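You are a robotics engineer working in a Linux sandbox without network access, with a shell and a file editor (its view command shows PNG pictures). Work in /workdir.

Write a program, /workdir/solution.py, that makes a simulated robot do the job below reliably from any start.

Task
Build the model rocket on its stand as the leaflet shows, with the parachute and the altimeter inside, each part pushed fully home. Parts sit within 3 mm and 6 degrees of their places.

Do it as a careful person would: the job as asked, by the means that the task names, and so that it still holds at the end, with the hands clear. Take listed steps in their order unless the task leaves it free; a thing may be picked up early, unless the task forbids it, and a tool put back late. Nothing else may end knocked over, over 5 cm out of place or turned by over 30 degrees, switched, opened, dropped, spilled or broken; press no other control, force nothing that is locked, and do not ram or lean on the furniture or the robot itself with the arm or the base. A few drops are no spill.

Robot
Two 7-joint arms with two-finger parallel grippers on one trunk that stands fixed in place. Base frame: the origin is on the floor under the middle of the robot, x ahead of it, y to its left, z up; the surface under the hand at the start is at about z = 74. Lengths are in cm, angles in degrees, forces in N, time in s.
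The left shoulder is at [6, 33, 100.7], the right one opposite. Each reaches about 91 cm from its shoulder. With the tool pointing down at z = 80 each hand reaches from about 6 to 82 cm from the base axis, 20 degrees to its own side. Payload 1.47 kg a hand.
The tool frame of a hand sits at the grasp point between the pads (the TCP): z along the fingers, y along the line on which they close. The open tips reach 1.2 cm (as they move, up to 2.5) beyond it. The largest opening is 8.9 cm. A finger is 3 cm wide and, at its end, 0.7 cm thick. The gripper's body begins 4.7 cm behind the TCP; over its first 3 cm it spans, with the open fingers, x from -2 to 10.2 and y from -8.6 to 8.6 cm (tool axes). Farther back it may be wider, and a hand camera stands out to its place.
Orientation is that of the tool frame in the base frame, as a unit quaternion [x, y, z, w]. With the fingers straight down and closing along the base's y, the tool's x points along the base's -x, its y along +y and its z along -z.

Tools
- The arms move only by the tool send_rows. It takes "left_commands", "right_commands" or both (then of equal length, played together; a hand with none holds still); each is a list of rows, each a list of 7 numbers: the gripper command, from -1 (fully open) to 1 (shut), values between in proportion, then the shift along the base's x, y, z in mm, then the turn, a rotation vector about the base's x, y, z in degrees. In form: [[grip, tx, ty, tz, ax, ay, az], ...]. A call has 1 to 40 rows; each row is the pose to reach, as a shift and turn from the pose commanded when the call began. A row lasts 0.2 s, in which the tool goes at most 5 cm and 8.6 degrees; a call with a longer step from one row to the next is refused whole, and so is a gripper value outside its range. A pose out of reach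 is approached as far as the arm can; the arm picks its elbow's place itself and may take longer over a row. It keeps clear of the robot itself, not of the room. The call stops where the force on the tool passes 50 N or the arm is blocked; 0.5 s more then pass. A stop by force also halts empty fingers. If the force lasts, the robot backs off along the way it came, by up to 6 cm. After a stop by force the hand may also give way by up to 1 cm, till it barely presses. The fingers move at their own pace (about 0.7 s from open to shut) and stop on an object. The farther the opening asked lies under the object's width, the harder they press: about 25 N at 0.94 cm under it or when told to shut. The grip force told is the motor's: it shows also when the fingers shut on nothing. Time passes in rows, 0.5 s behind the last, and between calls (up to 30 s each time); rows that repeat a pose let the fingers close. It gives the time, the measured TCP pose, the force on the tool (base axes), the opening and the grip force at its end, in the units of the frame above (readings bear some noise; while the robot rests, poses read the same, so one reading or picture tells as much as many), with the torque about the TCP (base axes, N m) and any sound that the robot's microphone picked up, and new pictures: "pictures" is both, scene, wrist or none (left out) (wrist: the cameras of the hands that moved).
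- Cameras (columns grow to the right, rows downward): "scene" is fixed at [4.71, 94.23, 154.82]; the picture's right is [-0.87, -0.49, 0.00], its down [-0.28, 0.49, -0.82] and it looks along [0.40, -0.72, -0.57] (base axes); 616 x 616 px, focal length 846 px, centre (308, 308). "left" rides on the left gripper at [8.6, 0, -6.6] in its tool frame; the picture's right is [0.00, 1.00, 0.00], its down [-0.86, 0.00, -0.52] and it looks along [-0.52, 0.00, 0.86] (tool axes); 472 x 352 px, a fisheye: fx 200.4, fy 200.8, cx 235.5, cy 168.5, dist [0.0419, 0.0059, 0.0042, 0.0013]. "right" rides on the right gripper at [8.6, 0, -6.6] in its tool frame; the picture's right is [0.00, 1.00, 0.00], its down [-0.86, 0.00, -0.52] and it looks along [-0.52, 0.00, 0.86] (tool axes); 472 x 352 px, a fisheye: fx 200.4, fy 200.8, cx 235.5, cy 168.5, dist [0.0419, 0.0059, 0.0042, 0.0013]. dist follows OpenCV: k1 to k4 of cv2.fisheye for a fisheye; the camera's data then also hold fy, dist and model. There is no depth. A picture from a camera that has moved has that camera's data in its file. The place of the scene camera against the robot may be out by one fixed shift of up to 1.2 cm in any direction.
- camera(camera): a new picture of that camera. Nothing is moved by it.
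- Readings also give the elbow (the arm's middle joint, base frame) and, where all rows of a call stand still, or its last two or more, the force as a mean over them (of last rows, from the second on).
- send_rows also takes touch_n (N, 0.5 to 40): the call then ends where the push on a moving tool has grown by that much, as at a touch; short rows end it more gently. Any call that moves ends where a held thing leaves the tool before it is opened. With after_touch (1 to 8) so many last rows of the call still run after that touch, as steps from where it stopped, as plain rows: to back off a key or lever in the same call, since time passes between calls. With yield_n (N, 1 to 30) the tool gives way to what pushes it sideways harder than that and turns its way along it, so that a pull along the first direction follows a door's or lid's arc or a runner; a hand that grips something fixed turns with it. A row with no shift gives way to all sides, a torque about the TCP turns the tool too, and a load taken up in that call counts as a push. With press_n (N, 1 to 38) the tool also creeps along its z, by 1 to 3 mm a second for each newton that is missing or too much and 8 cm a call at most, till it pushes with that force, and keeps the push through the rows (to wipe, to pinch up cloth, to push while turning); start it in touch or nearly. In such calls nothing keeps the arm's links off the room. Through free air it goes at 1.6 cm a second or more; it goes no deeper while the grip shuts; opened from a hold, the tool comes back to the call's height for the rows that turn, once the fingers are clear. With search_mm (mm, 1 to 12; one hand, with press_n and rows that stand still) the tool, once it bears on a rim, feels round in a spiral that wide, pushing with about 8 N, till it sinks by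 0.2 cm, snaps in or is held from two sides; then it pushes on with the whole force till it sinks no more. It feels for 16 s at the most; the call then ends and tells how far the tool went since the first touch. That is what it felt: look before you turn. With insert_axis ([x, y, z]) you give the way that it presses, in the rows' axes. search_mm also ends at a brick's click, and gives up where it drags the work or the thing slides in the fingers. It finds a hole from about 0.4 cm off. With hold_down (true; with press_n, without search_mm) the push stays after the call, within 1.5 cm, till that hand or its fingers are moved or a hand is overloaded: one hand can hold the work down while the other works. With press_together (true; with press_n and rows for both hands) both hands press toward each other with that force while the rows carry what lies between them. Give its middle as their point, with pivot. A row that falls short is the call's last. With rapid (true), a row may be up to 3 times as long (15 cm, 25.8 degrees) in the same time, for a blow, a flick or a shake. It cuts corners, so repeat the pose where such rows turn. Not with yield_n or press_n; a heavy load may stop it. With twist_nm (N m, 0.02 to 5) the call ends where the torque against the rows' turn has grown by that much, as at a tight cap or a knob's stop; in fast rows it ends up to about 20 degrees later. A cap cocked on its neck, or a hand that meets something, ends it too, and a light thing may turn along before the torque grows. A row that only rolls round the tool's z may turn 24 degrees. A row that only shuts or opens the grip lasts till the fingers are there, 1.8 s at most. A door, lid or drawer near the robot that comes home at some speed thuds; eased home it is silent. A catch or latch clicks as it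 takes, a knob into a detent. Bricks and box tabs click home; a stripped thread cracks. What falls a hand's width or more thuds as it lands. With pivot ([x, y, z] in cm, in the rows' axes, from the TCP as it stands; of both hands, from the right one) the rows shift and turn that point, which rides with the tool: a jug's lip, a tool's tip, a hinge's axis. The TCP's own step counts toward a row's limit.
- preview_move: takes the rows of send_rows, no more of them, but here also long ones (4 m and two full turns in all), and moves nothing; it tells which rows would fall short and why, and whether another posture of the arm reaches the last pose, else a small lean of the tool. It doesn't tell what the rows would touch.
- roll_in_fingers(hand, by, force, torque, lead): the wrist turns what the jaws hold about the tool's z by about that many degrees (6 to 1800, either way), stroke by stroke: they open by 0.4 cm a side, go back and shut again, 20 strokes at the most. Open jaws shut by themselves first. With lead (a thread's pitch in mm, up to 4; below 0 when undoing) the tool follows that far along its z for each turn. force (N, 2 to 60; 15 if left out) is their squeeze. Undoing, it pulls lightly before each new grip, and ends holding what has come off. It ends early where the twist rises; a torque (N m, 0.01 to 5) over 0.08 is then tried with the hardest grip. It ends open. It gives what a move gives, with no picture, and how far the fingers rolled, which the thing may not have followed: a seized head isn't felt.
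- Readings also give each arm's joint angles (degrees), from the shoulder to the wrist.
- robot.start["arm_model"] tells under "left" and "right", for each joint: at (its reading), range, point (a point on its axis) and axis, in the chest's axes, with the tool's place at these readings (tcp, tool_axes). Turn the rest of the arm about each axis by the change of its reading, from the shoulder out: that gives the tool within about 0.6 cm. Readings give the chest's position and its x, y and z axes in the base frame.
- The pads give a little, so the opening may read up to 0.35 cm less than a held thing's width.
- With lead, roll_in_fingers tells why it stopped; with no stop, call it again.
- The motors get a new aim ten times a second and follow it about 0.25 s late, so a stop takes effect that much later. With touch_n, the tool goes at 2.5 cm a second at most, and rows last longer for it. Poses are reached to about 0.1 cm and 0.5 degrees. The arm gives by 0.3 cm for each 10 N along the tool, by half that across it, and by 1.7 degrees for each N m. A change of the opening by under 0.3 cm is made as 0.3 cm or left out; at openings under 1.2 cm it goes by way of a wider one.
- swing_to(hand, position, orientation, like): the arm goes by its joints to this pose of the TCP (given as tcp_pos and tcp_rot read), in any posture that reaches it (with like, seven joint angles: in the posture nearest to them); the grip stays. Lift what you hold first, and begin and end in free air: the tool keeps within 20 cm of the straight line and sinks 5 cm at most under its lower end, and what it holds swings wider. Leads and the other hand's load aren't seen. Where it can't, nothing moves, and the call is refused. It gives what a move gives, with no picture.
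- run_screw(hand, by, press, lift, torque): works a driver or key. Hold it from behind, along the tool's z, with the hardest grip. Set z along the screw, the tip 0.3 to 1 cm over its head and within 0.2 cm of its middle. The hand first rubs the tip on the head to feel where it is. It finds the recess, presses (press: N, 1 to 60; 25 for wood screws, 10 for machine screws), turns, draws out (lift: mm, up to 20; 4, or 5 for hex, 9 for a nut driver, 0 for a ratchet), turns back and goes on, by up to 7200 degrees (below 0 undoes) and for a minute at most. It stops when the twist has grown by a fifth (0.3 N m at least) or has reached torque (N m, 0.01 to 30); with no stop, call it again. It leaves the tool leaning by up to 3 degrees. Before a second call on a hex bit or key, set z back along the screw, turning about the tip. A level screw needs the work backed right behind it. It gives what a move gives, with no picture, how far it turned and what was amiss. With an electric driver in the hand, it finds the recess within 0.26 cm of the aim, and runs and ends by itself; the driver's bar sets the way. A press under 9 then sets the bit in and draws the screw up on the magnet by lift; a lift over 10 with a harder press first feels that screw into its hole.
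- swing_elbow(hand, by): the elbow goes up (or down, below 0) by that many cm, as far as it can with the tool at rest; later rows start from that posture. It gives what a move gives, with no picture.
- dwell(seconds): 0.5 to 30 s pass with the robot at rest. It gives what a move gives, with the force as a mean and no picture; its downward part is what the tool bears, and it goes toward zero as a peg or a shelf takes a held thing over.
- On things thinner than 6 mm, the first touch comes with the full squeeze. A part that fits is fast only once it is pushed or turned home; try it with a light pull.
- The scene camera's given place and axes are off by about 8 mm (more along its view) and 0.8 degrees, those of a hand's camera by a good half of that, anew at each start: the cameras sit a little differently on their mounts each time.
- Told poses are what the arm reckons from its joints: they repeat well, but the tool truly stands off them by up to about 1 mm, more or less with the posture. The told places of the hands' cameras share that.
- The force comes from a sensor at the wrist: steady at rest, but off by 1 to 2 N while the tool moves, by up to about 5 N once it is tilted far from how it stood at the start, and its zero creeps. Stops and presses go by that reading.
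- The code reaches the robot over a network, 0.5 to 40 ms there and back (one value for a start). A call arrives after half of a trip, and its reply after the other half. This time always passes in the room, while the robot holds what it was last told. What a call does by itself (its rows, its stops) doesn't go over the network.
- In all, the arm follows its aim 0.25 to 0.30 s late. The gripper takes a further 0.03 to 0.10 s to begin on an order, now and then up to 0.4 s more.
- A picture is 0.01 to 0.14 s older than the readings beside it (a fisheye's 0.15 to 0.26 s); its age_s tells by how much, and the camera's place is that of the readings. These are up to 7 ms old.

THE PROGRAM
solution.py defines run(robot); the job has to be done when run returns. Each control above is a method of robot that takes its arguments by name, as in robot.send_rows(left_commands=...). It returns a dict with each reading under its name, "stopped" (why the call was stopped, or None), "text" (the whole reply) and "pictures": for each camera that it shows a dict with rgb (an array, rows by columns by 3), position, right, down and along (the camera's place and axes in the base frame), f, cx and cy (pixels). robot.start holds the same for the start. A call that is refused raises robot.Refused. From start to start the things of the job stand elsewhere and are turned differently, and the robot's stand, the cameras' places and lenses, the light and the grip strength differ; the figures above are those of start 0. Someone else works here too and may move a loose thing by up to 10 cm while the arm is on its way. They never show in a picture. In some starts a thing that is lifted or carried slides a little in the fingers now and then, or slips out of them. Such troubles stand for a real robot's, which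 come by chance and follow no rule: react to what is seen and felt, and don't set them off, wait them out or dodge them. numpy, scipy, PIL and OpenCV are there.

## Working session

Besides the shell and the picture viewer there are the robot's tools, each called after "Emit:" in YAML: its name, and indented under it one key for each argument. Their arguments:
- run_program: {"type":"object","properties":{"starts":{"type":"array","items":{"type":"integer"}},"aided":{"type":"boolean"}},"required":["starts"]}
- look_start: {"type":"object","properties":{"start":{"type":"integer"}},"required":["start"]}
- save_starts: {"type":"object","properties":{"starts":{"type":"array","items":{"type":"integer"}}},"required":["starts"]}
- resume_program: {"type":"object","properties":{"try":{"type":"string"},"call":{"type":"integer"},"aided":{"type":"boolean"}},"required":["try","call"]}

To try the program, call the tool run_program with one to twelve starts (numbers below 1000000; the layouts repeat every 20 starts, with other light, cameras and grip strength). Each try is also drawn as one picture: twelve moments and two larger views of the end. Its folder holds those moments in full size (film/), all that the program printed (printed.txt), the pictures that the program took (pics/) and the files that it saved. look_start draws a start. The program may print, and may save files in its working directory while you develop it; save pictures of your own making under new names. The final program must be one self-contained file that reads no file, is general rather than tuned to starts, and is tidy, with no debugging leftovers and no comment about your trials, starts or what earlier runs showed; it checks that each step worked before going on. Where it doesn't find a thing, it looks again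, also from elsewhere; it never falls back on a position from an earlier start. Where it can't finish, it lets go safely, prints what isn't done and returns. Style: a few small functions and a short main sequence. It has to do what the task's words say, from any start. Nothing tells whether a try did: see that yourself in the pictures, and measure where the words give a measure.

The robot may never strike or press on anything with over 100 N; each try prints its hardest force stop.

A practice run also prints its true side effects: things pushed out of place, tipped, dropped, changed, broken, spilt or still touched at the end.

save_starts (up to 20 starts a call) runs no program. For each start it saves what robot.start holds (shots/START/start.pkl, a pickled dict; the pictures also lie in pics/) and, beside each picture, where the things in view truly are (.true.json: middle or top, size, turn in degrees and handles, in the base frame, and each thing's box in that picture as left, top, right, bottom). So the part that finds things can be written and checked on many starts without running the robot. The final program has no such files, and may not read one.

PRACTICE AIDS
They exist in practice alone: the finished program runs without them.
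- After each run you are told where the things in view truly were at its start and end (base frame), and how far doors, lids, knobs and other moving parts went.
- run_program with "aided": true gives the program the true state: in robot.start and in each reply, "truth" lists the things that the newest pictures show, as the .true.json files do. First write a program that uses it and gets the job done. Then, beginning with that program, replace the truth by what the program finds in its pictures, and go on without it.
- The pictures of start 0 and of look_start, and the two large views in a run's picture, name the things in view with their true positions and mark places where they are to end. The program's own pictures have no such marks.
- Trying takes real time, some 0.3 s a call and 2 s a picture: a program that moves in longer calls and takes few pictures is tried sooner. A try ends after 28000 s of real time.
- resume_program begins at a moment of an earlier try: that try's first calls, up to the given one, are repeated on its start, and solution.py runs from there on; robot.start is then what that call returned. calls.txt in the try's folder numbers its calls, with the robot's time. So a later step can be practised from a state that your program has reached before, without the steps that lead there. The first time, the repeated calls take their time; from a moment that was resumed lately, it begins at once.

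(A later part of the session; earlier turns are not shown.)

View /workdir/w/scenes0.png

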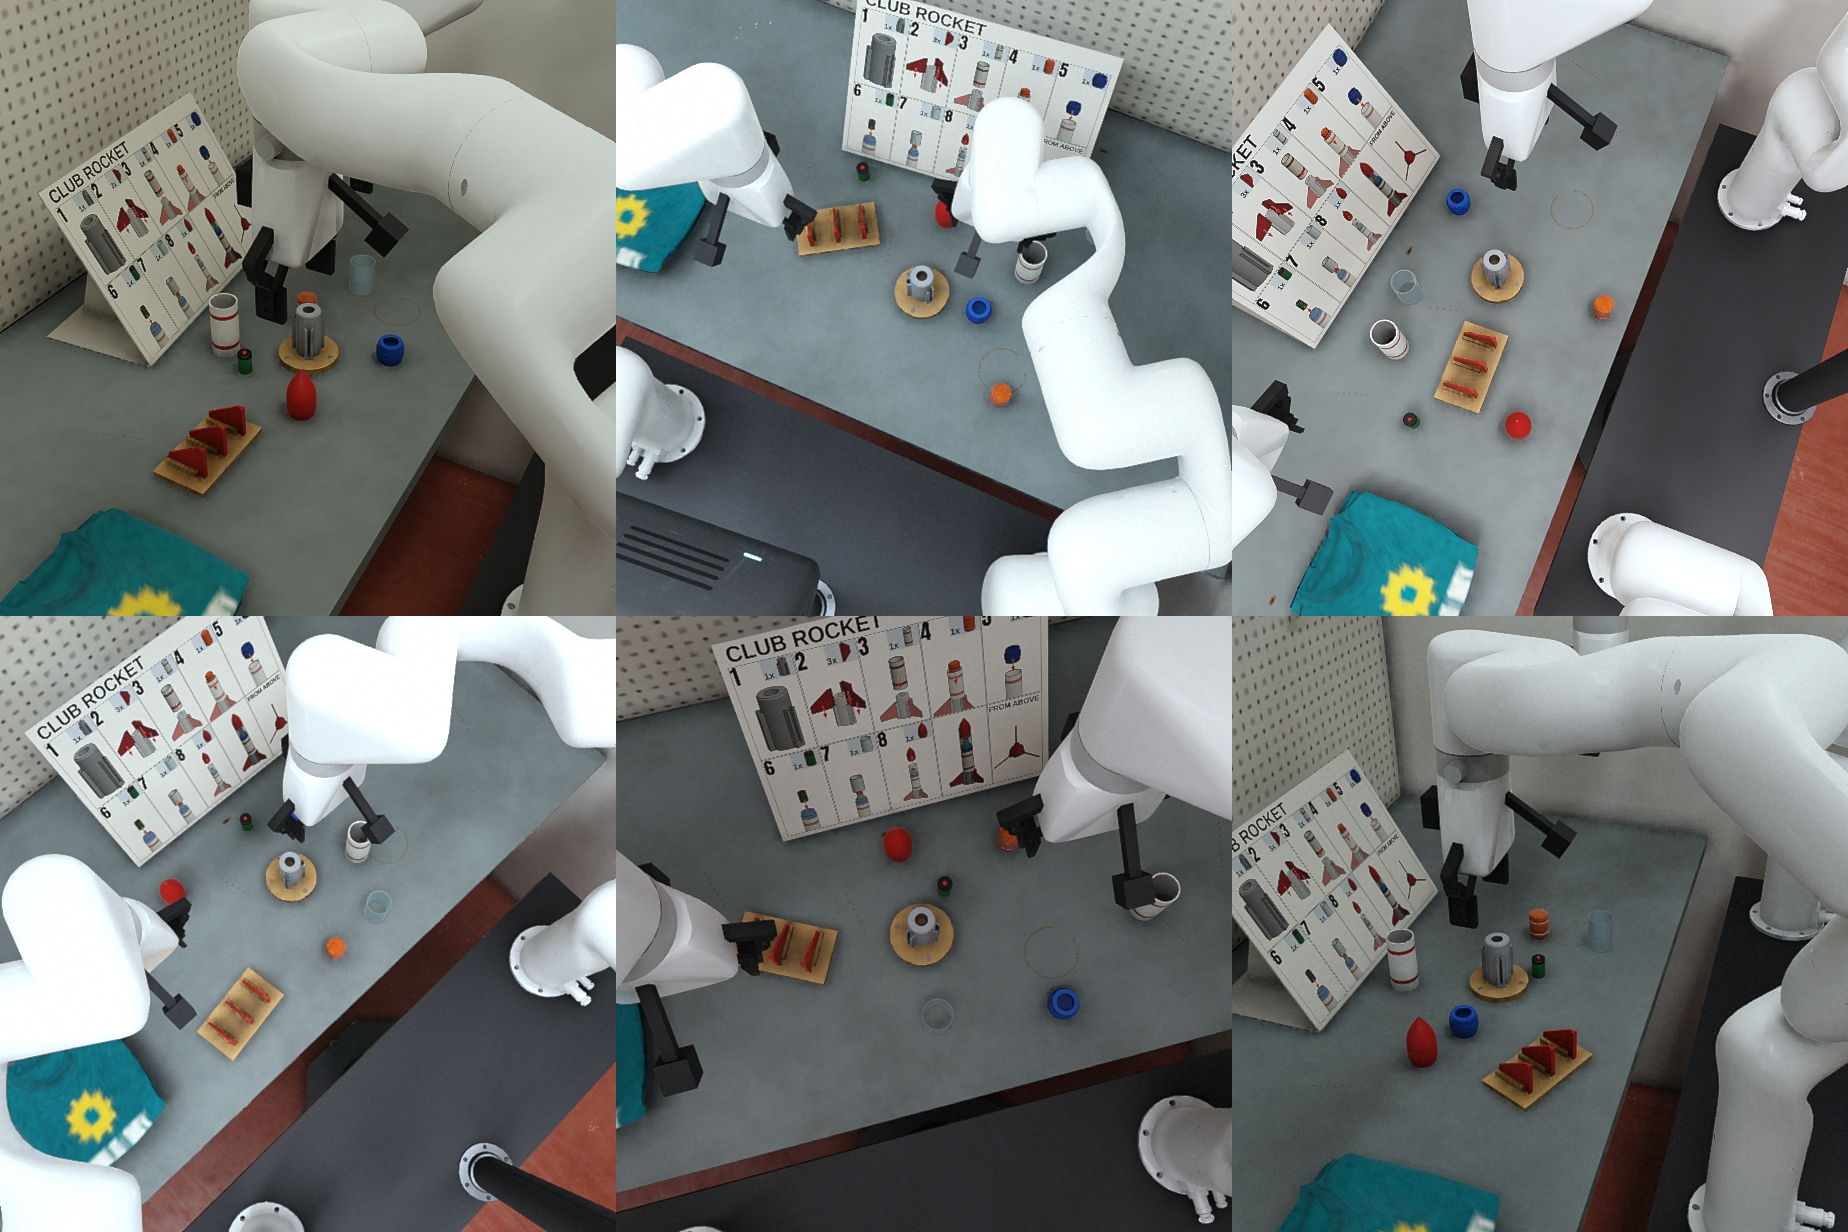

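View /workdir/w/scenes6.png

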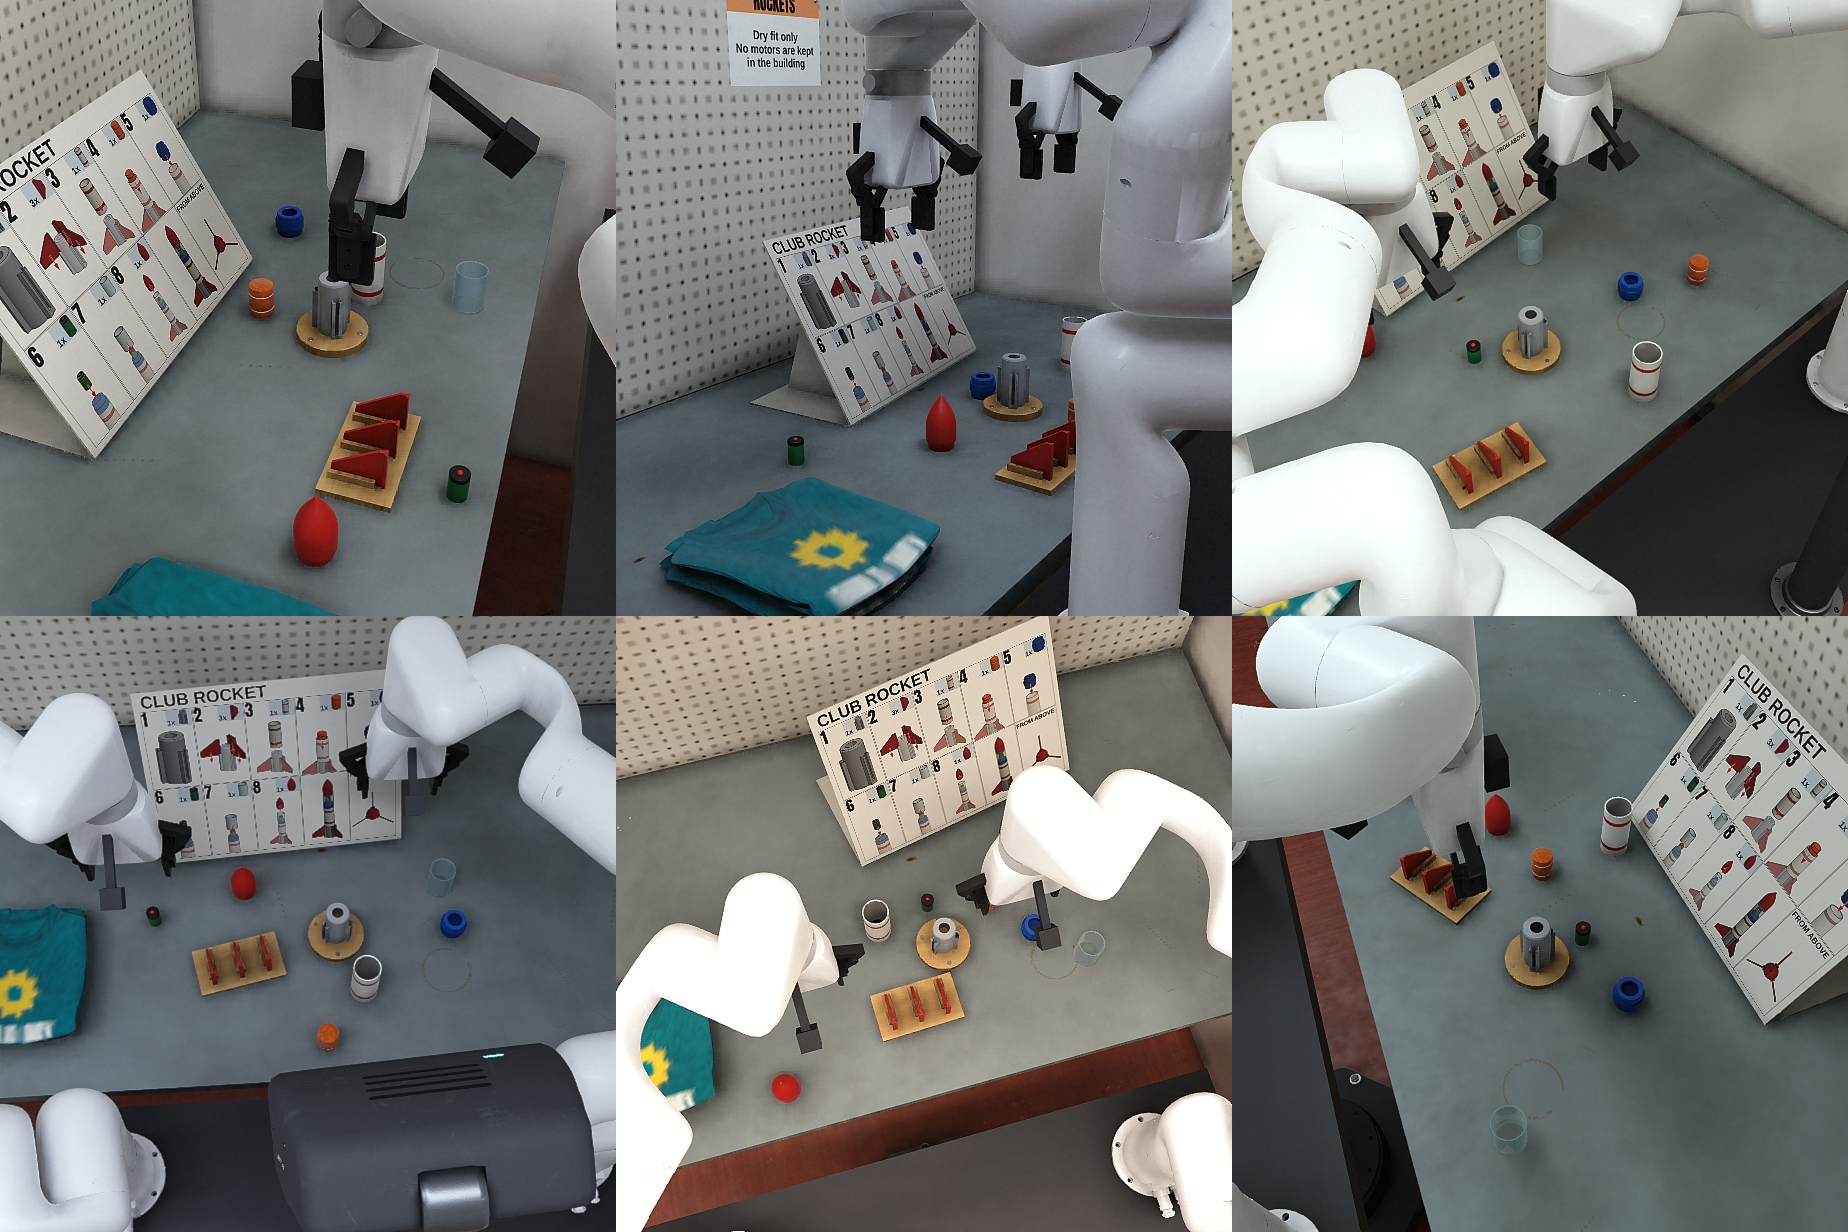

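View /workdir/w/scenes12.png

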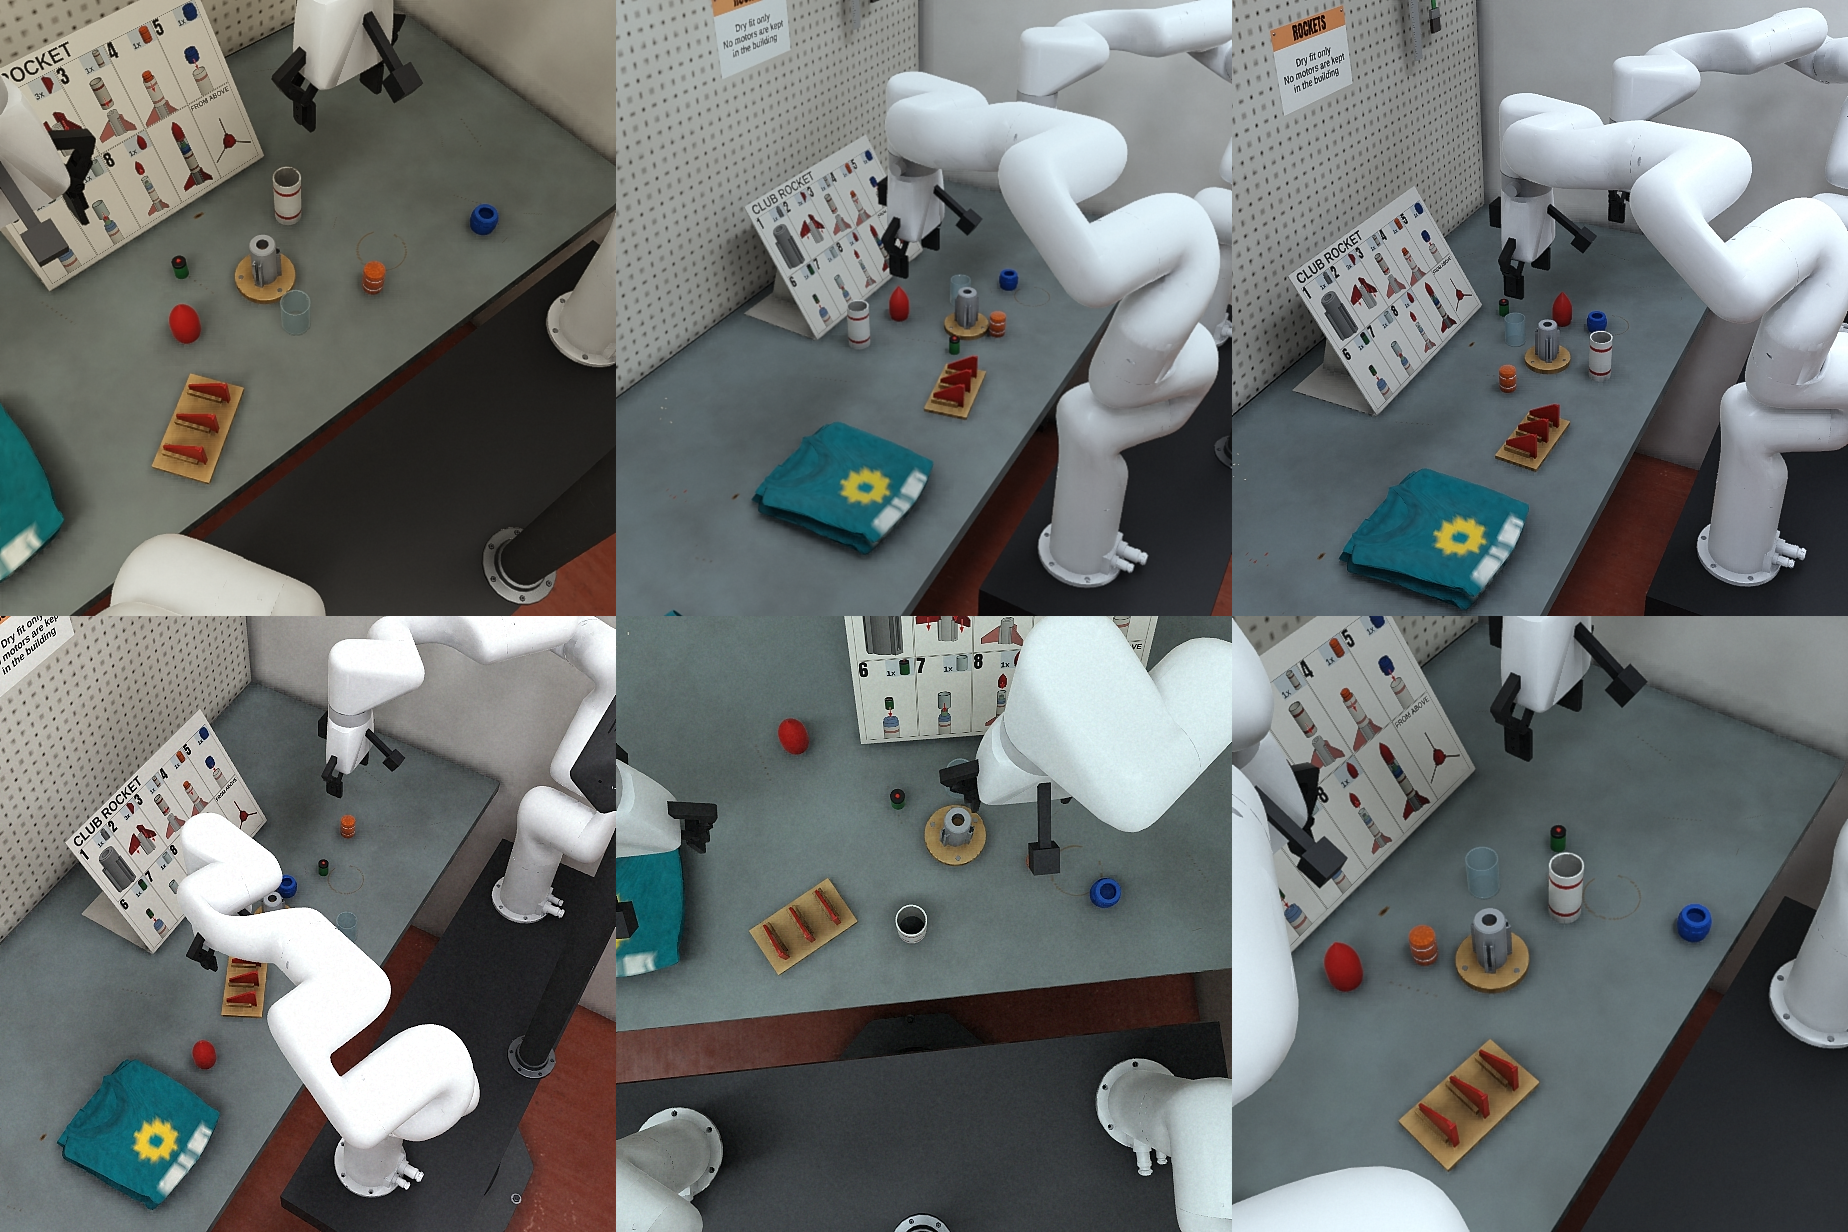

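Emit:
look_start:
  start: 4

```text
time_s: 0.0
left_tcp_pos: [35.75, 16.02, 111.26]
left_tcp_rot: [0.0, 1.0, 0.0, 0.0]
left_wrist_force: [0.0, 0.0, 0.0]
left_moment: [0.0, 0.0, 0.0]
left_finger_gap: 8.88
left_gripper_force: 0.0
left_joint angles: [60.9, -28.3, -22.7, 117.2, -10.5, 89.2, -139.1]
left_elbow: [3.1, 42.4, 128.81]
right_tcp_pos: [41.17, -21.18, 108.78]
right_tcp_rot: [-0.001, 1.0, 0.0, 0.001]
right_wrist_force: [0.0, 0.0, 0.0]
right_moment: [0.0, 0.0, 0.0]
right_finger_gap: 8.88
right_gripper_force: 0.0
right_joint angles: [79.1, -32.9, -44.4, 116.7, -22.4, 88.2, -139.6]
right_elbow: [7.21, -46.22, 127.3]
chest position: [0.0, 0.01, 100.69]
chest axes: [[1.0, 0.0004, 0.0], [-0.0004, 1.0, 0.0], [0.0, 0.0, 1.0]]
pictures: runs/002_start4/pics/000_scene.png, runs/002_start4/pics/000_right.png, runs/002_start4/pics/000_left.png
```

```bash
cd /workdir; ls -R runs | head -30; python3 -c "
import pickle, numpy as np, cv2
d=pickle.load(open('shots/4/start.pkl','rb'))
im=d['pictures']['scene']['rgb'][:240,80:450,::-1]
im=np.clip(im*1.6,0,255).astype('uint8')
cv2.imwrite('w/a.png',cv2.resize(im,None,fx=4,fy=4,interpolation=cv2.INTER_CUBIC))
"
```

```text
runs:
002_start4

runs/002_start4:
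pics

runs/002_start4/pics:
000_left.json
000_left.png
000_right.json
000_right.png
000_scene.json
000_scene.png
```

View /workdir/w/a.png

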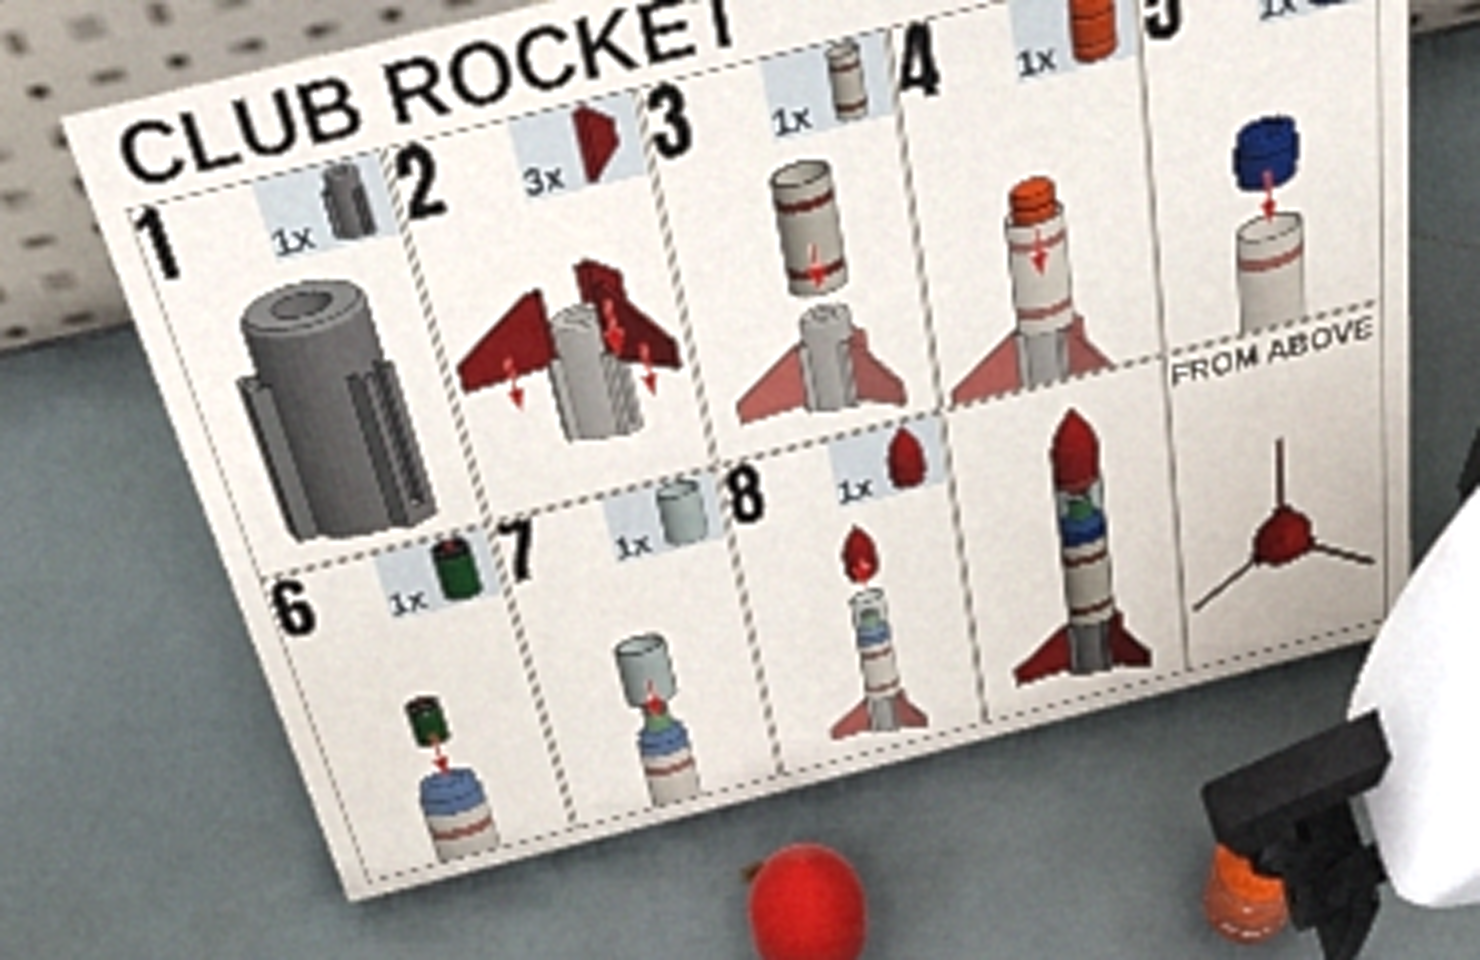

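View /workdir/runs/002_start4/pics/000_scene.png

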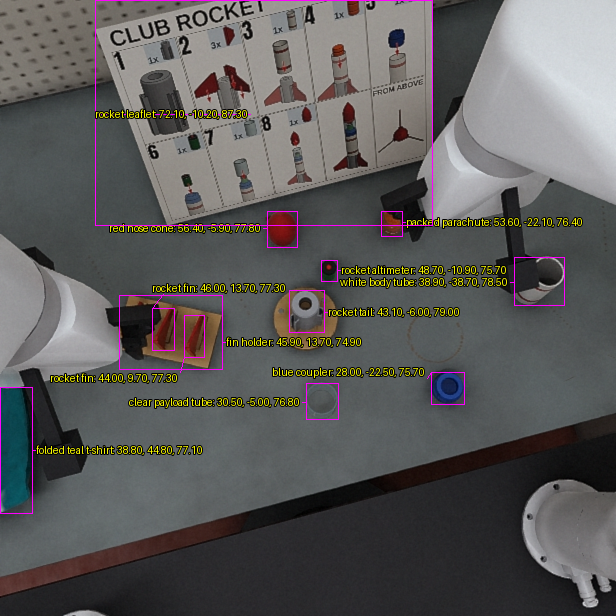

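```bash
cd /workdir; cat > w/base.py <<'EOF'
import pickle, time
import numpy as np, cv2
from scipy.spatial.transform import Rotation as Rot

DOWN = Rot.from_quat([0, 1, 0, 0])
def down(yaw=0, pitch=0):
    return Rot.from_euler('z', yaw, degrees=True) * Rot.from_euler('y', pitch, degrees=True) * DOWN

LOG=[]
class Arm:
    def __init__(s, robot, side):
        s.robot, s.side, s.grip = robot, side, -1.0
        s.read(robot.start)
        if s.r[side+'_finger_gap']<8.5: s.grip=1.0
    def read(s, r):
        s.r = r
        s.pos = np.array(r[s.side+'_tcp_pos']); s.rot = Rot.from_quat(r[s.side+'_tcp_rot'])
        return r
    def rows(s, rows, **kw):
        r = s.robot.send_rows(**{s.side+'_commands': [[float(v) for v in x] for x in rows]}, **kw)
        if r['stopped']: print('STOPPED', r['stopped'])
        return s.read(r)
    def go(s, pos=None, rot=None, grip=None, step=4.0, hold=1, **kw):
        if grip is not None: s.grip = grip
        d = (np.array(pos, float) - s.pos) if pos is not None else np.zeros(3)
        w = (rot * s.rot.inv()).as_rotvec(degrees=True) if rot is not None else np.zeros(3)
        n = max(1, int(np.ceil(max(np.linalg.norm(d)/step, np.linalg.norm(w)/8))))
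        rows = [[s.grip, *(d*10*k/n), *(w*k/n)] for k in range(1, n+1)]
        rows += [rows[-1]]*hold
        return s.rows(rows, **kw)
    def snap(s, tag, cam=None):
        r = s.robot.camera(camera=cam or s.side)
        p = r['pictures'][cam or s.side]
        LOG.append(dict(tag=tag, pic=p, pos=s.pos.copy(), quat=s.rot.as_quat(), side=s.side, truth=r.get('truth')))
        pickle.dump(LOG, open('log.pkl','wb'))
        return p
    def say(s, tag=''):
        r=s.r; k=s.side
        print(tag, 't',r['time_s'], s.pos, np.round((s.rot*DOWN.inv()).as_euler('xyz',degrees=True),2), 'F',r[k+'_wrist_force'],'M',r[k+'_moment'],'gap',r[k+'_finger_gap'],r[k+'_gripper_force'],'J',r[k+'_joint angles'])

def truth(robot):
    T={}
    tr=robot.start['truth']
    print(type(tr), tr if not isinstance(tr,list) else tr[:1])
    return tr
EOF
cat w/base.py > solution.py; cat >> solution.py <<'EOF'
def run(robot):
    truth(robot)
    L=Arm(robot,'left'); R=Arm(robot,'right')
    L.go([35,45,108]); L.say()
    tail=np.array([53.0,4.0])
    t0=time.time()
    R.go([*tail,100]); R.go([*tail,87]); R.say(); print(R.r['text']); R.snap('tail0')
    print(time.time()-t0)
    for yaw in (-60,-120,-180):
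        R.go([*tail,87],down(yaw)); R.say(); R.snap('tail%d'%yaw)
    R.go([*tail,95],down(-90)); R.go([*tail,95],down(0))
    # camera straight over the tail
    R.go([61.6,4,90],down(0)); R.say(); R.snap('tailtop')
    R.go([61.6,4,100],down(0))
    # leaflet
    R.go([62,8,100],down(0,-25)); R.say(); R.snap('leaf1')
    R.go([62,-10,100],down(0,-25)); R.say(); R.snap('leaf2')
    R.go([62,-10,100],down(0,0))
    for name,p,z in [('coupler',[41.5,-1.3],81),('clear',[53.8,-16.8],82.5),('chute',[57.6,-4.2],86)]:
        R.go([*p,95]); R.go([*p,z]); R.say(); R.snap(name); R.go([*p,95])
    R.go([40,-30,105])
    f=[54.5,28.6]
    L.go([*f,100]); L.go([*f,83]); L.say(); L.snap('fin0')
    for yaw in (45,90,135,180):
        L.go([*f,83],down(yaw)); L.say(); L.snap('fin%d'%yaw)
    L.go([54.5,33.1,82],down(180));L.go([54.5,33.1,82],down(270)); L.say(); L.snap('fin270')
    L.go([54.5,33.1,95],down(135)); L.go([47.5,15.7,95],down(0))
    L.go([47.5,15.7,85],down(0)); L.snap('nose')
    L.go([47.5,15.7,95],down(0)); L.go([62,10,95]); L.go([62,10,86]); L.snap('tube'); L.go([55,10,100])
EOF
```

```text
(no output)
```

Emit:
run_program:
  starts: [0]
  aided: true

```text
start 0: the program ran to its end; ended at 73 s after 56 calls; force stops 0; side effects: none; picture: runs/003_start0/film.png
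truly, at the start (base frame, cm): rocket fin middle [54.6, 33.1, 77.3], turned -1.0 degrees; rocket fin middle [54.5, 28.6, 77.3], turned -1.0 degrees; rocket fin middle [54.5, 24.1, 77.3], turned -1.0 degrees; white body tube middle [64.9, 8.5, 78.5], turned 90.0 degrees; packed parachute middle [57.6, -4.2, 76.4], turned -96.0 degrees; blue coupler middle [41.5, -1.3, 75.7], turned 0.0 degrees; rocket altimeter middle [59.5, 11.6, 75.7], turned 178.0 degrees; clear payload tube middle [53.8, -16.8, 76.8], turned -74.0 degrees; red nose cone middle [47.5, 15.7, 77.8], turned -16.0 degrees; rocket tail middle [53.1, 4.0, 79.0], turned -90.0 degrees; fin holder middle [54.4, 28.7, 74.9], turned -91.0 degrees; folded teal t-shirt middle [48.8, 54.8, 77.1], turned -89.0 degrees; folded teal t-shirt middle [49.1, 55.2, 75.0], turned -91.0 degrees; rocket leaflet middle [83.7, -1.8, 87.3], turned -85.0 degrees
truly, at the end (base frame, cm): rocket fin middle [54.6, 33.1, 77.3], turned -1.0 degrees; rocket fin middle [54.5, 28.6, 77.3], turned -1.0 degrees; rocket fin middle [54.5, 24.1, 77.3], turned -1.0 degrees; white body tube middle [64.9, 8.5, 78.5], turned 90.0 degrees; packed parachute middle [57.6, -4.2, 76.4], turned -96.0 degrees; blue coupler middle [41.5, -1.3, 75.7], turned 0.0 degrees; rocket altimeter middle [59.5, 11.6, 75.7], turned 178.0 degrees; clear payload tube middle [53.8, -16.8, 76.8], turned -74.0 degrees; red nose cone middle [47.5, 15.7, 77.8], turned -16.0 degrees; rocket tail middle [53.1, 4.0, 79.0], turned -90.0 degrees; fin holder middle [54.4, 28.7, 74.9], turned -91.0 degrees; rocket leaflet middle [83.7, -1.8, 87.3], turned -85.0 degrees
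0, -60.0]
chest position: [-0.0, -0.01, 100.69]
chest axes: [[1.0, 0.0, 0.0], [0.0, 1.0, 0.0], [0.0, 0.0, 1.0]]
2.4443278312683105
 t 6.7 [52.99  3.97 86.99] [-1.000e-01 -6.000e-02 -6.026e+01] F [-0.1, 0.0, -0.1] M [0.0, 0.0, 0.0] gap 8.88 0.1 J [36.4, 29.9, 2.3, 92.5, -1.5, 57.7, -80.7]
 t 9.0 [53.01  4.05 87.02] [ 2.000e-01 -1.100e-01 -1.199e+02] F [-0.2, -0.2, -0.3] M [0.02, -0.02, 0.01] gap 8.88 0.1 J [43.8, 30.2, -6.8, 92.3, 3.8, 57.8, -24.2]
 t 11.3 [52.99  3.96 87.  ] [-1.1000e-01 -1.1000e-01 -1.7989e+02] F [-0.3, -0.1, -0.2] M [0.01, -0.04, 0.01] gap 8.88 0.0 J [52.8, 31.1, -18.1, 92.4, 11.1, 58.3, 31.1]
 t 19.1 [61.56  3.96 90.05] [-0.    0.11 -0.11] F [-0.1, -0.2, 0.0] M [0.01, -0.01, 0.0] gap 8.88 0.0 J [28.5, 44.6, 8.6, 63.8, -6.2, 72.2, -143.3]
 t 22.1 [62.    8.   99.96] [ -0.15 -25.18   0.15] F [0.1, 0.1, 0.2] M [0.0, 0.03, -0.01] gap 8.88 0.1 J [37.5, 29.9, 4.2, 78.1, -22.7, 54.5, -128.8]
 t 23.8 [ 62.07  -9.98 100.  ] [ -0.15 -25.18   0.15] F [0.1, 0.0, 0.0] M [0.01, 0.04, -0.01] gap 8.88 0.0 J [25.1, 9.7, -0.1, 107.9, -16.1, 40.4, -144.8]
 t 28.8 [41.5  -1.36 80.94] [ 0.23  0.23 -0.23] F [-0.3, -0.2, -0.3] M [0.03, -0.04, 0.0] gap 8.88 0.0 J [33.9, 15.0, 7.8, 126.7, -2.8, 38.4, -136.2]
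 t 33.6 [ 53.72 -16.76  82.55] [ 0.23  0.11 -0.11] F [-0.2, -0.1, -0.2] M [0.02, -0.02, 0.0] gap 8.88 0.0 J [18.5, 17.6, 0.2, 119.5, 0.3, 43.0, -161.4]
 t 38.1 [57.62 -4.29 86.02] [ 0.34  0.12 -0.23] F [-0.2, -0.1, -0.2] M [0.02, -0.02, -0.01] gap 8.88 0.1 J [26.6, 29.2, 2.9, 95.3, -1.4, 55.5, -150.0]
 t 45.8 [54.45 28.66 82.95] [0.11 0.   0.  ] F [0.0, 0.1, 0.0] M [-0.02, -0.01, 0.0] gap 8.88 0.1 J [122.5, -33.7, -112.6, 121.1, -40.5, 52.3, -146.5]
 t 47.8 [54.53 28.59 83.07] [ 1.100e-01 -4.000e-02  4.503e+01] F [-0.3, -0.1, 0.0] M [0.0, -0.04, -0.01] gap 8.88 0.0 J [127.8, -27.9, -119.2, 121.6, -32.9, 48.9, -106.5]
 t 49.7 [54.51 28.57 82.95] [ 0.16  0.   89.92] F [-0.3, 0.0, -0.2] M [-0.01, -0.05, 0.0] gap 8.88 0.0 J [135.2, -23.1, -127.8, 122.2, -25.4, 46.1, -66.8]
 t 51.6 [54.52 28.61 83.02] [-2.6000e-01  2.0000e-02  1.3508e+02] F [0.0, 0.2, 0.2] M [-0.04, 0.0, -0.01] gap 8.88 0.0 J [143.0, -19.5, -136.2, 122.9, -19.6, 44.3, -25.7]
 t 53.6 [54.47 28.55 83.04] [-1.1000e-01  0.0000e+00 -1.7989e+02] F [-0.2, -0.2, 0.0] M [0.01, -0.04, 0.0] gap 8.88 0.0 J [146.6, -18.5, -140.0, 123.0, -17.1, 44.0, 17.7]
 t 57.8 [54.5  33.07 82.01] [  0.16   0.   -90.32] F [0.0, 0.2, -0.3] M [-0.03, 0.0, 0.0] gap 8.88 0.1 J [143.1, -18.9, -142.2, 123.9, -17.2, 42.1, 101.9]
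```

```bash
cd /workdir; ls -R runs/003_start0; head -c 2500 runs/003_start0/printed.txt; head -20 runs/003_start0/calls.txt
cat > w/mont.py <<'EOF'
import pickle, sys, numpy as np, cv2
def mont(ims, cols, path, scale=1):
    ims=[cv2.resize(i,None,fx=scale,fy=scale,interpolation=cv2.INTER_CUBIC) if scale!=1 else i for i in ims]
    h=max(i.shape[0] for i in ims); w=max(i.shape[1] for i in ims)
    rows=(len(ims)+cols-1)//cols
    out=np.zeros((rows*h,cols*w,3),np.uint8)
    for k,i in enumerate(ims):
        out[k//cols*h:k//cols*h+i.shape[0],k%cols*w:k%cols*w+i.shape[1]]=i
    cv2.imwrite(path,out[:,:,::-1])
if __name__=='__main__':
    L=pickle.load(open(sys.argv[1],'rb'))
    a,b=int(sys.argv[2]),int(sys.argv[3])
    ims=[]
    for e in L[a:b]:
        im=np.ascontiguousarray(e['pic']['rgb']); cv2.putText(im,e['tag'],(5,15),0,0.5,(255,255,0),1); ims.append(im)
    mont(ims,int(sys.argv[4]),'/workdir/w/m.png',float(sys.argv[5]))
EOF
python3 w/mont.py runs/003_start0/log.pkl 0 4 2 2 || find runs/003_start0 -name '*.pkl'
```

```text
runs/003_start0:
calls.txt
film
film.png
log.pkl
pics
printed.txt
solution.py

runs/003_start0/film:
00_0s.png
01_7s.png
02_14s.png
03_21s.png
04_27s.png
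05_34s.png
06_46s.png
07_52s.png
08_58s.png
09_66s.png
10_72s.png
11_73s.png

runs/003_start0/pics:
000_left.json
000_left.png
000_right.json
000_right.png
000_scene.json
000_scene.png
004_right.json
004_right.png
007_right.json
007_right.png
009_right.json
009_right.png
011_right.json
011_right.png
016_right.json
016_right.png
020_right.json
020_right.png
022_right.json
022_right.png
027_right.json
027_right.png
032_right.json
032_right.png
036_right.json
036_right.png
043_left.json
043_left.png
045_left.json
045_left.png
047_left.json
047_left.png
050_left.json
050_left.png
052_left.json
052_left.png
056_left.json
056_left.png
061_left.json
061_left.png
066_left.json
066_left.png
<class 'list'> [{'name': 'rocket fin', 'centre': [54.6, 33.1, 77.3], 'size': [5.8, 0.8, 5.0], 'yaw': -1.0, 'tilt': 0, 'foot_top_z': [74.8, 79.7]}]
 t 1.4 [ 34.97  45.04 107.95] [0.11 0.   0.  ] F [0.4, -0.2, 0.0] M [0.03, 0.06, 0.0] gap 8.88 0.1 J [52.9, -56.4, -43.3, 124.6, -35.7, 100.7, -162.2]
 t 4.3 [53.    3.99 87.  ] [ 0.    0.   -0.34] F [-0.1, -0.2, -0.2] M [0.04, -0.01, 0.0] gap 8.88 0.1 J [27.0, 30.6, 13.8, 92.4, -8.2, 57.9, -136.3]
time_s: 4.3
left_tcp_pos: [35.0, 44.99, 107.97]
left_tcp_rot: [0.0, 1.0, 0.002, 0.0]
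left_wrist_force: [-0.1, 0.0, 0.0]
left_moment: [0.0, -0.01, 0.0]
left_finger_gap: 8.88
left_gripper_force: 0.0
left_joint angles: [52.9, -56.3, -43.3, 124.5, -35.6, 100.7, -162.2]
left_elbow: [-4.59, 52.9, 120.11]
right_tcp_pos: [53.0, 3.99, 87.0]
right_tcp_rot: [0.003, 1.0, 0.0, 0.0]
right_wrist_force: [-0.1, -0.2, -0.2]
right_moment: [0.04, -0.01, 0.0]
right_finger_gap: 8.88
right_gripper_force: 0.1
right_joint angles: [27.0, 30.6, 13.8, 92.4, -8.2, 57.9, -136.3]
right_elbow: [22.61, -23.1, 123.31]
right joints allow a turn about the tool's z of: [340.0, -60.0]
chest position: [-0.0, -0.01, 100.69]
chest axes: [[1.0, 0.0, 0.0], [0.0, 1.0, 0.0], [0.0, 0.0, 1.0]]
2.4443278312683105
 t 6.7 [52.99  3.97 86.99] [-1.000e-01 -6.000e-02 -6.026e+01] F [-0.1, 0.0, -0.1] M [0.0, 0.0, 0.0] gap 8.88 0.1 J [36.4, 29.9, 2.3, 92.5, -1.5, 57.7, -80.7]
 t 9.0 [53.01  4.05 87.02] [ 2.000e-01 -1.100e-01 -1.199e+02] F [-0.2, -0.2, -0.3] M [0.02, -0.02, 0.01] gap 8.88 0.1 J [43.8, 30.2, -6.8, 92.3, 3.8, 57.8, -24.2]
 t 11.3 [52.99  3.96 87.  ] [-1.1000e-01 -1.1000e-01 -1.7989e+02] F [-0.3, -0.1, -0.2] M [0.01, -0.04, 0.01] gap 8.88 0.0 J [52.8, 31.1, -18.1, 92.4, 11.1, 58.3, 31.1]
 t 19.1 [61.56  3.96 90.05] [-0.    0.11 -0.11] F [-0.1, -0.2, 0.0] M [0.01, -0.01, 0.0] gap 8.88 0.0 J [28.5, 44.6, 8.6, 63.8, -6.2, 72.2, -143.3]
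 t 22.1 [62.    8.   99.96] [ -0.15 -25.18   0.15] F [0.1, 0.1, 0.2] M [0.0, 0.03, -0.01] gap 8.88 0.1 J [37.5, 29.9, 4.2, 78.1, -22.7, 54.5, -128.8]
 t 23.8 [ 62.07  -9.98 100.  ] [ -0.15 -25.18   0.15] F [0.1, 0.0, 0.0] M [0.01, 0.04, -0.01] gap 8.88 0.0 J [25.1, 9.7, -0.1, 107.9, -16.1, 40.4, -144.8]
 t 28.8 [41.5  -1.36 80.94] [ 0.23  0.23 -0.23] F [-0.3, -0.2, -0.3] M [0.03, -0.04, 0.0] gap 8.88 0.0 J [33.9, 15.0, 7.8, 126.7, -2.8, 38.4, -136.2]
 t 33.6 [ 53.72 -16.76  82.55] [ 0.23  0.11 -0.11] F [-0.2, -0.1, -0.2] M [0.02, -0.02, 0.0] gap 8.88 0.0 J [18.5, 17.6, 0.2, 119.5, 0.3, 43.0, -161.4]
 t 38.1 [57.62 -4.29 86.02] [ 0.1 1.4 s send_rows
2 2.8 s send_rows
3 4.3 s send_rows
4 4.4 s camera
5 6.7 s send_rows
6 6.7 s camera
7 9.0 s send_rows
8 9.0 s camera
9 11.3 s send_rows
10 11.3 s camera
11 14.5 s send_rows
12 17.6 s send_rows
13 19.1 s send_rows
14 19.1 s camera
15 20.6 s send_rows
16 22.1 s send_rows
17 22.1 s camera
18 23.8 s send_rows
19 23.8 s camera
20 25.4 s send_rows
```

View /workdir/w/m.png

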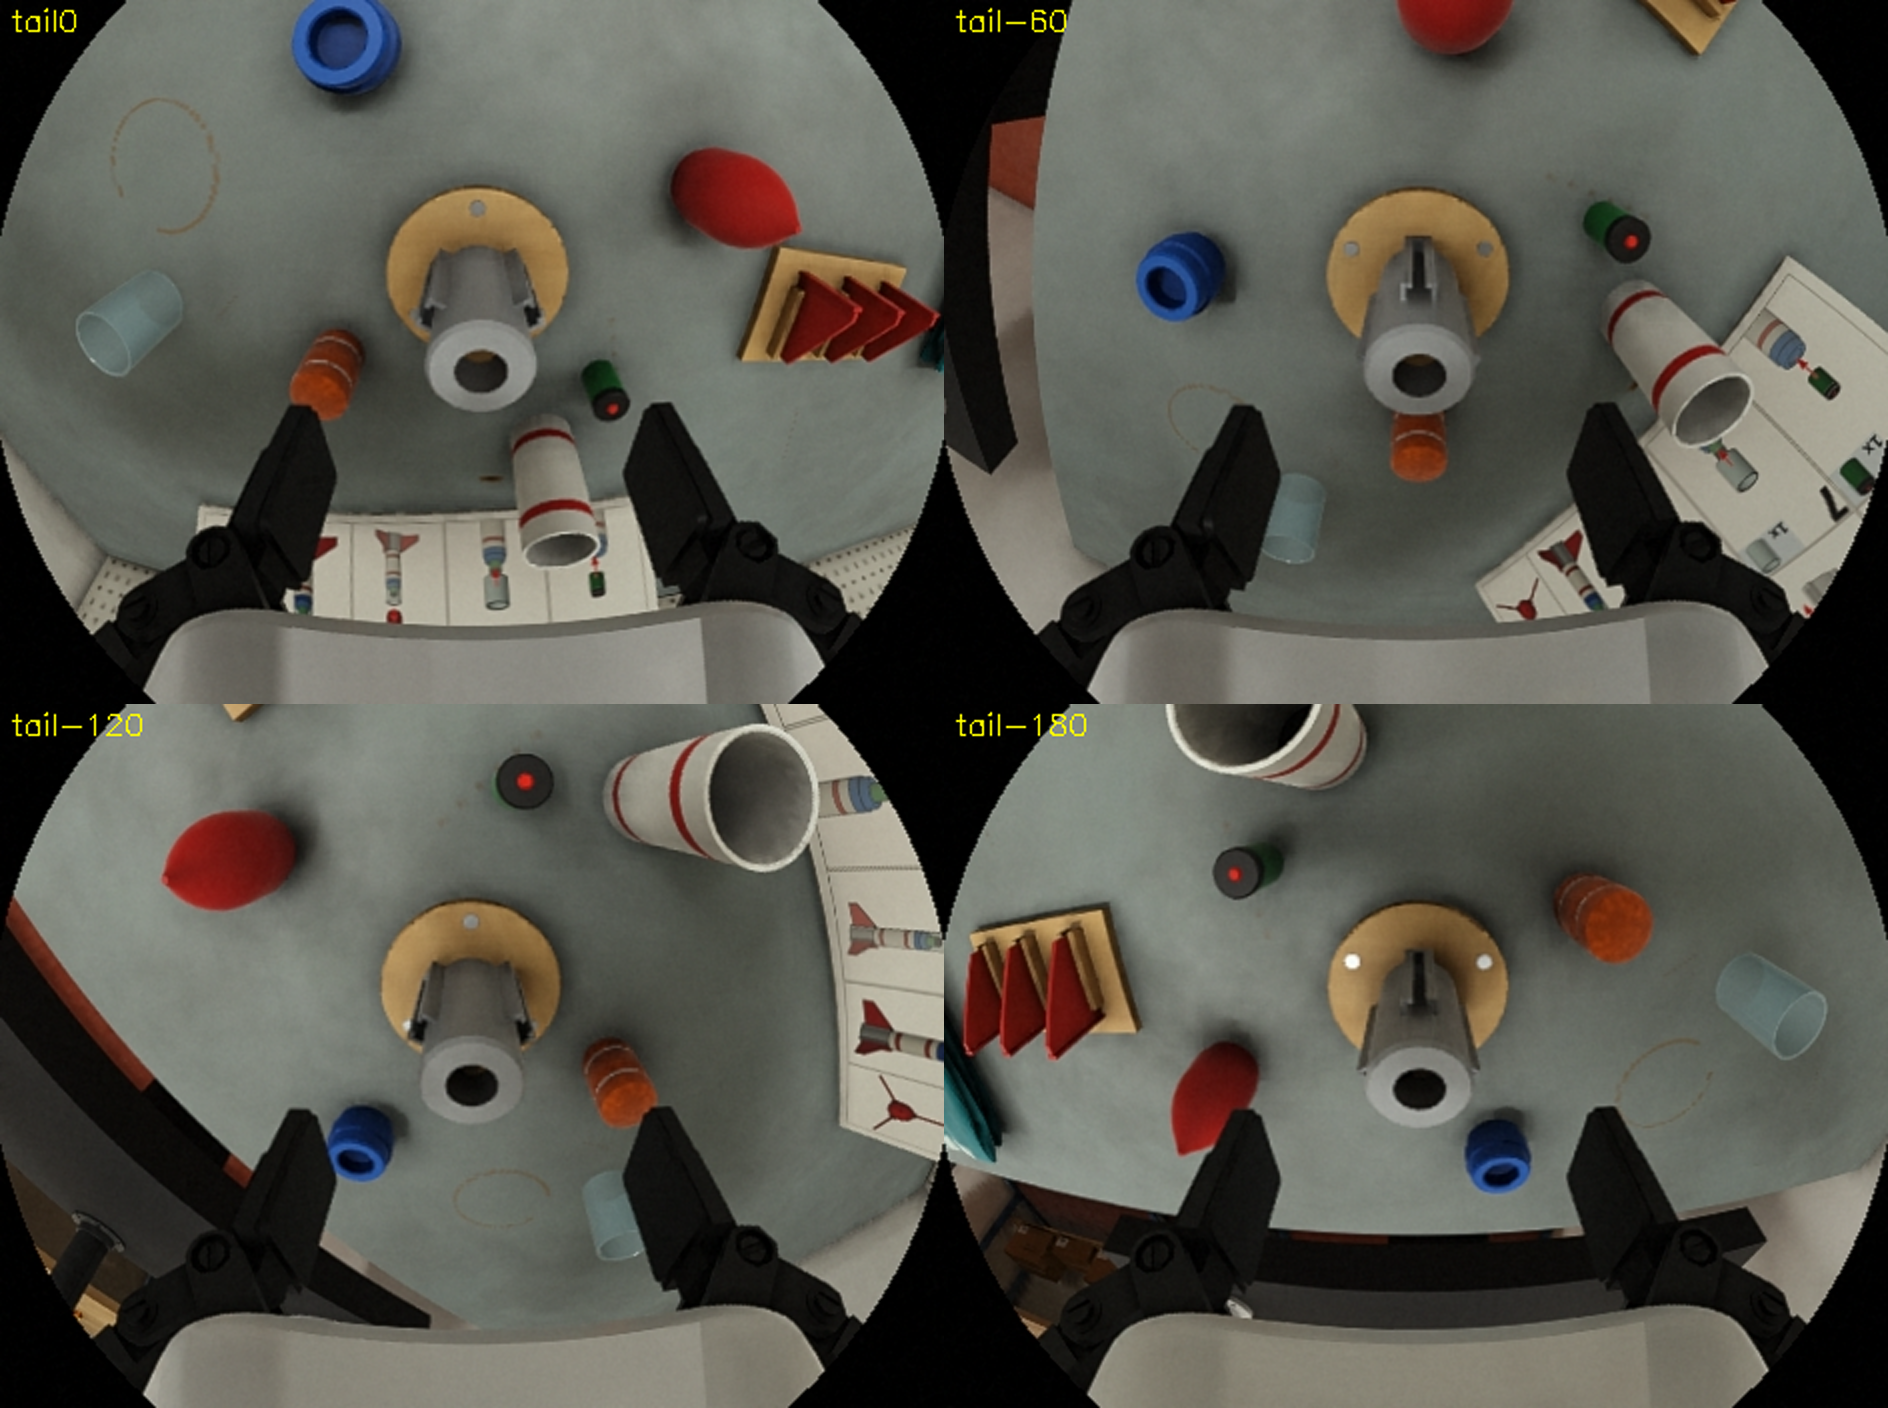

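```bash
cd /workdir; python3 w/mont.py runs/003_start0/log.pkl 4 10 3 1.35; cp w/m.png w/m1.png;  python3 w/mont.py runs/003_start0/log.pkl 10 16 3 1.35
```

```text
(no output)
```

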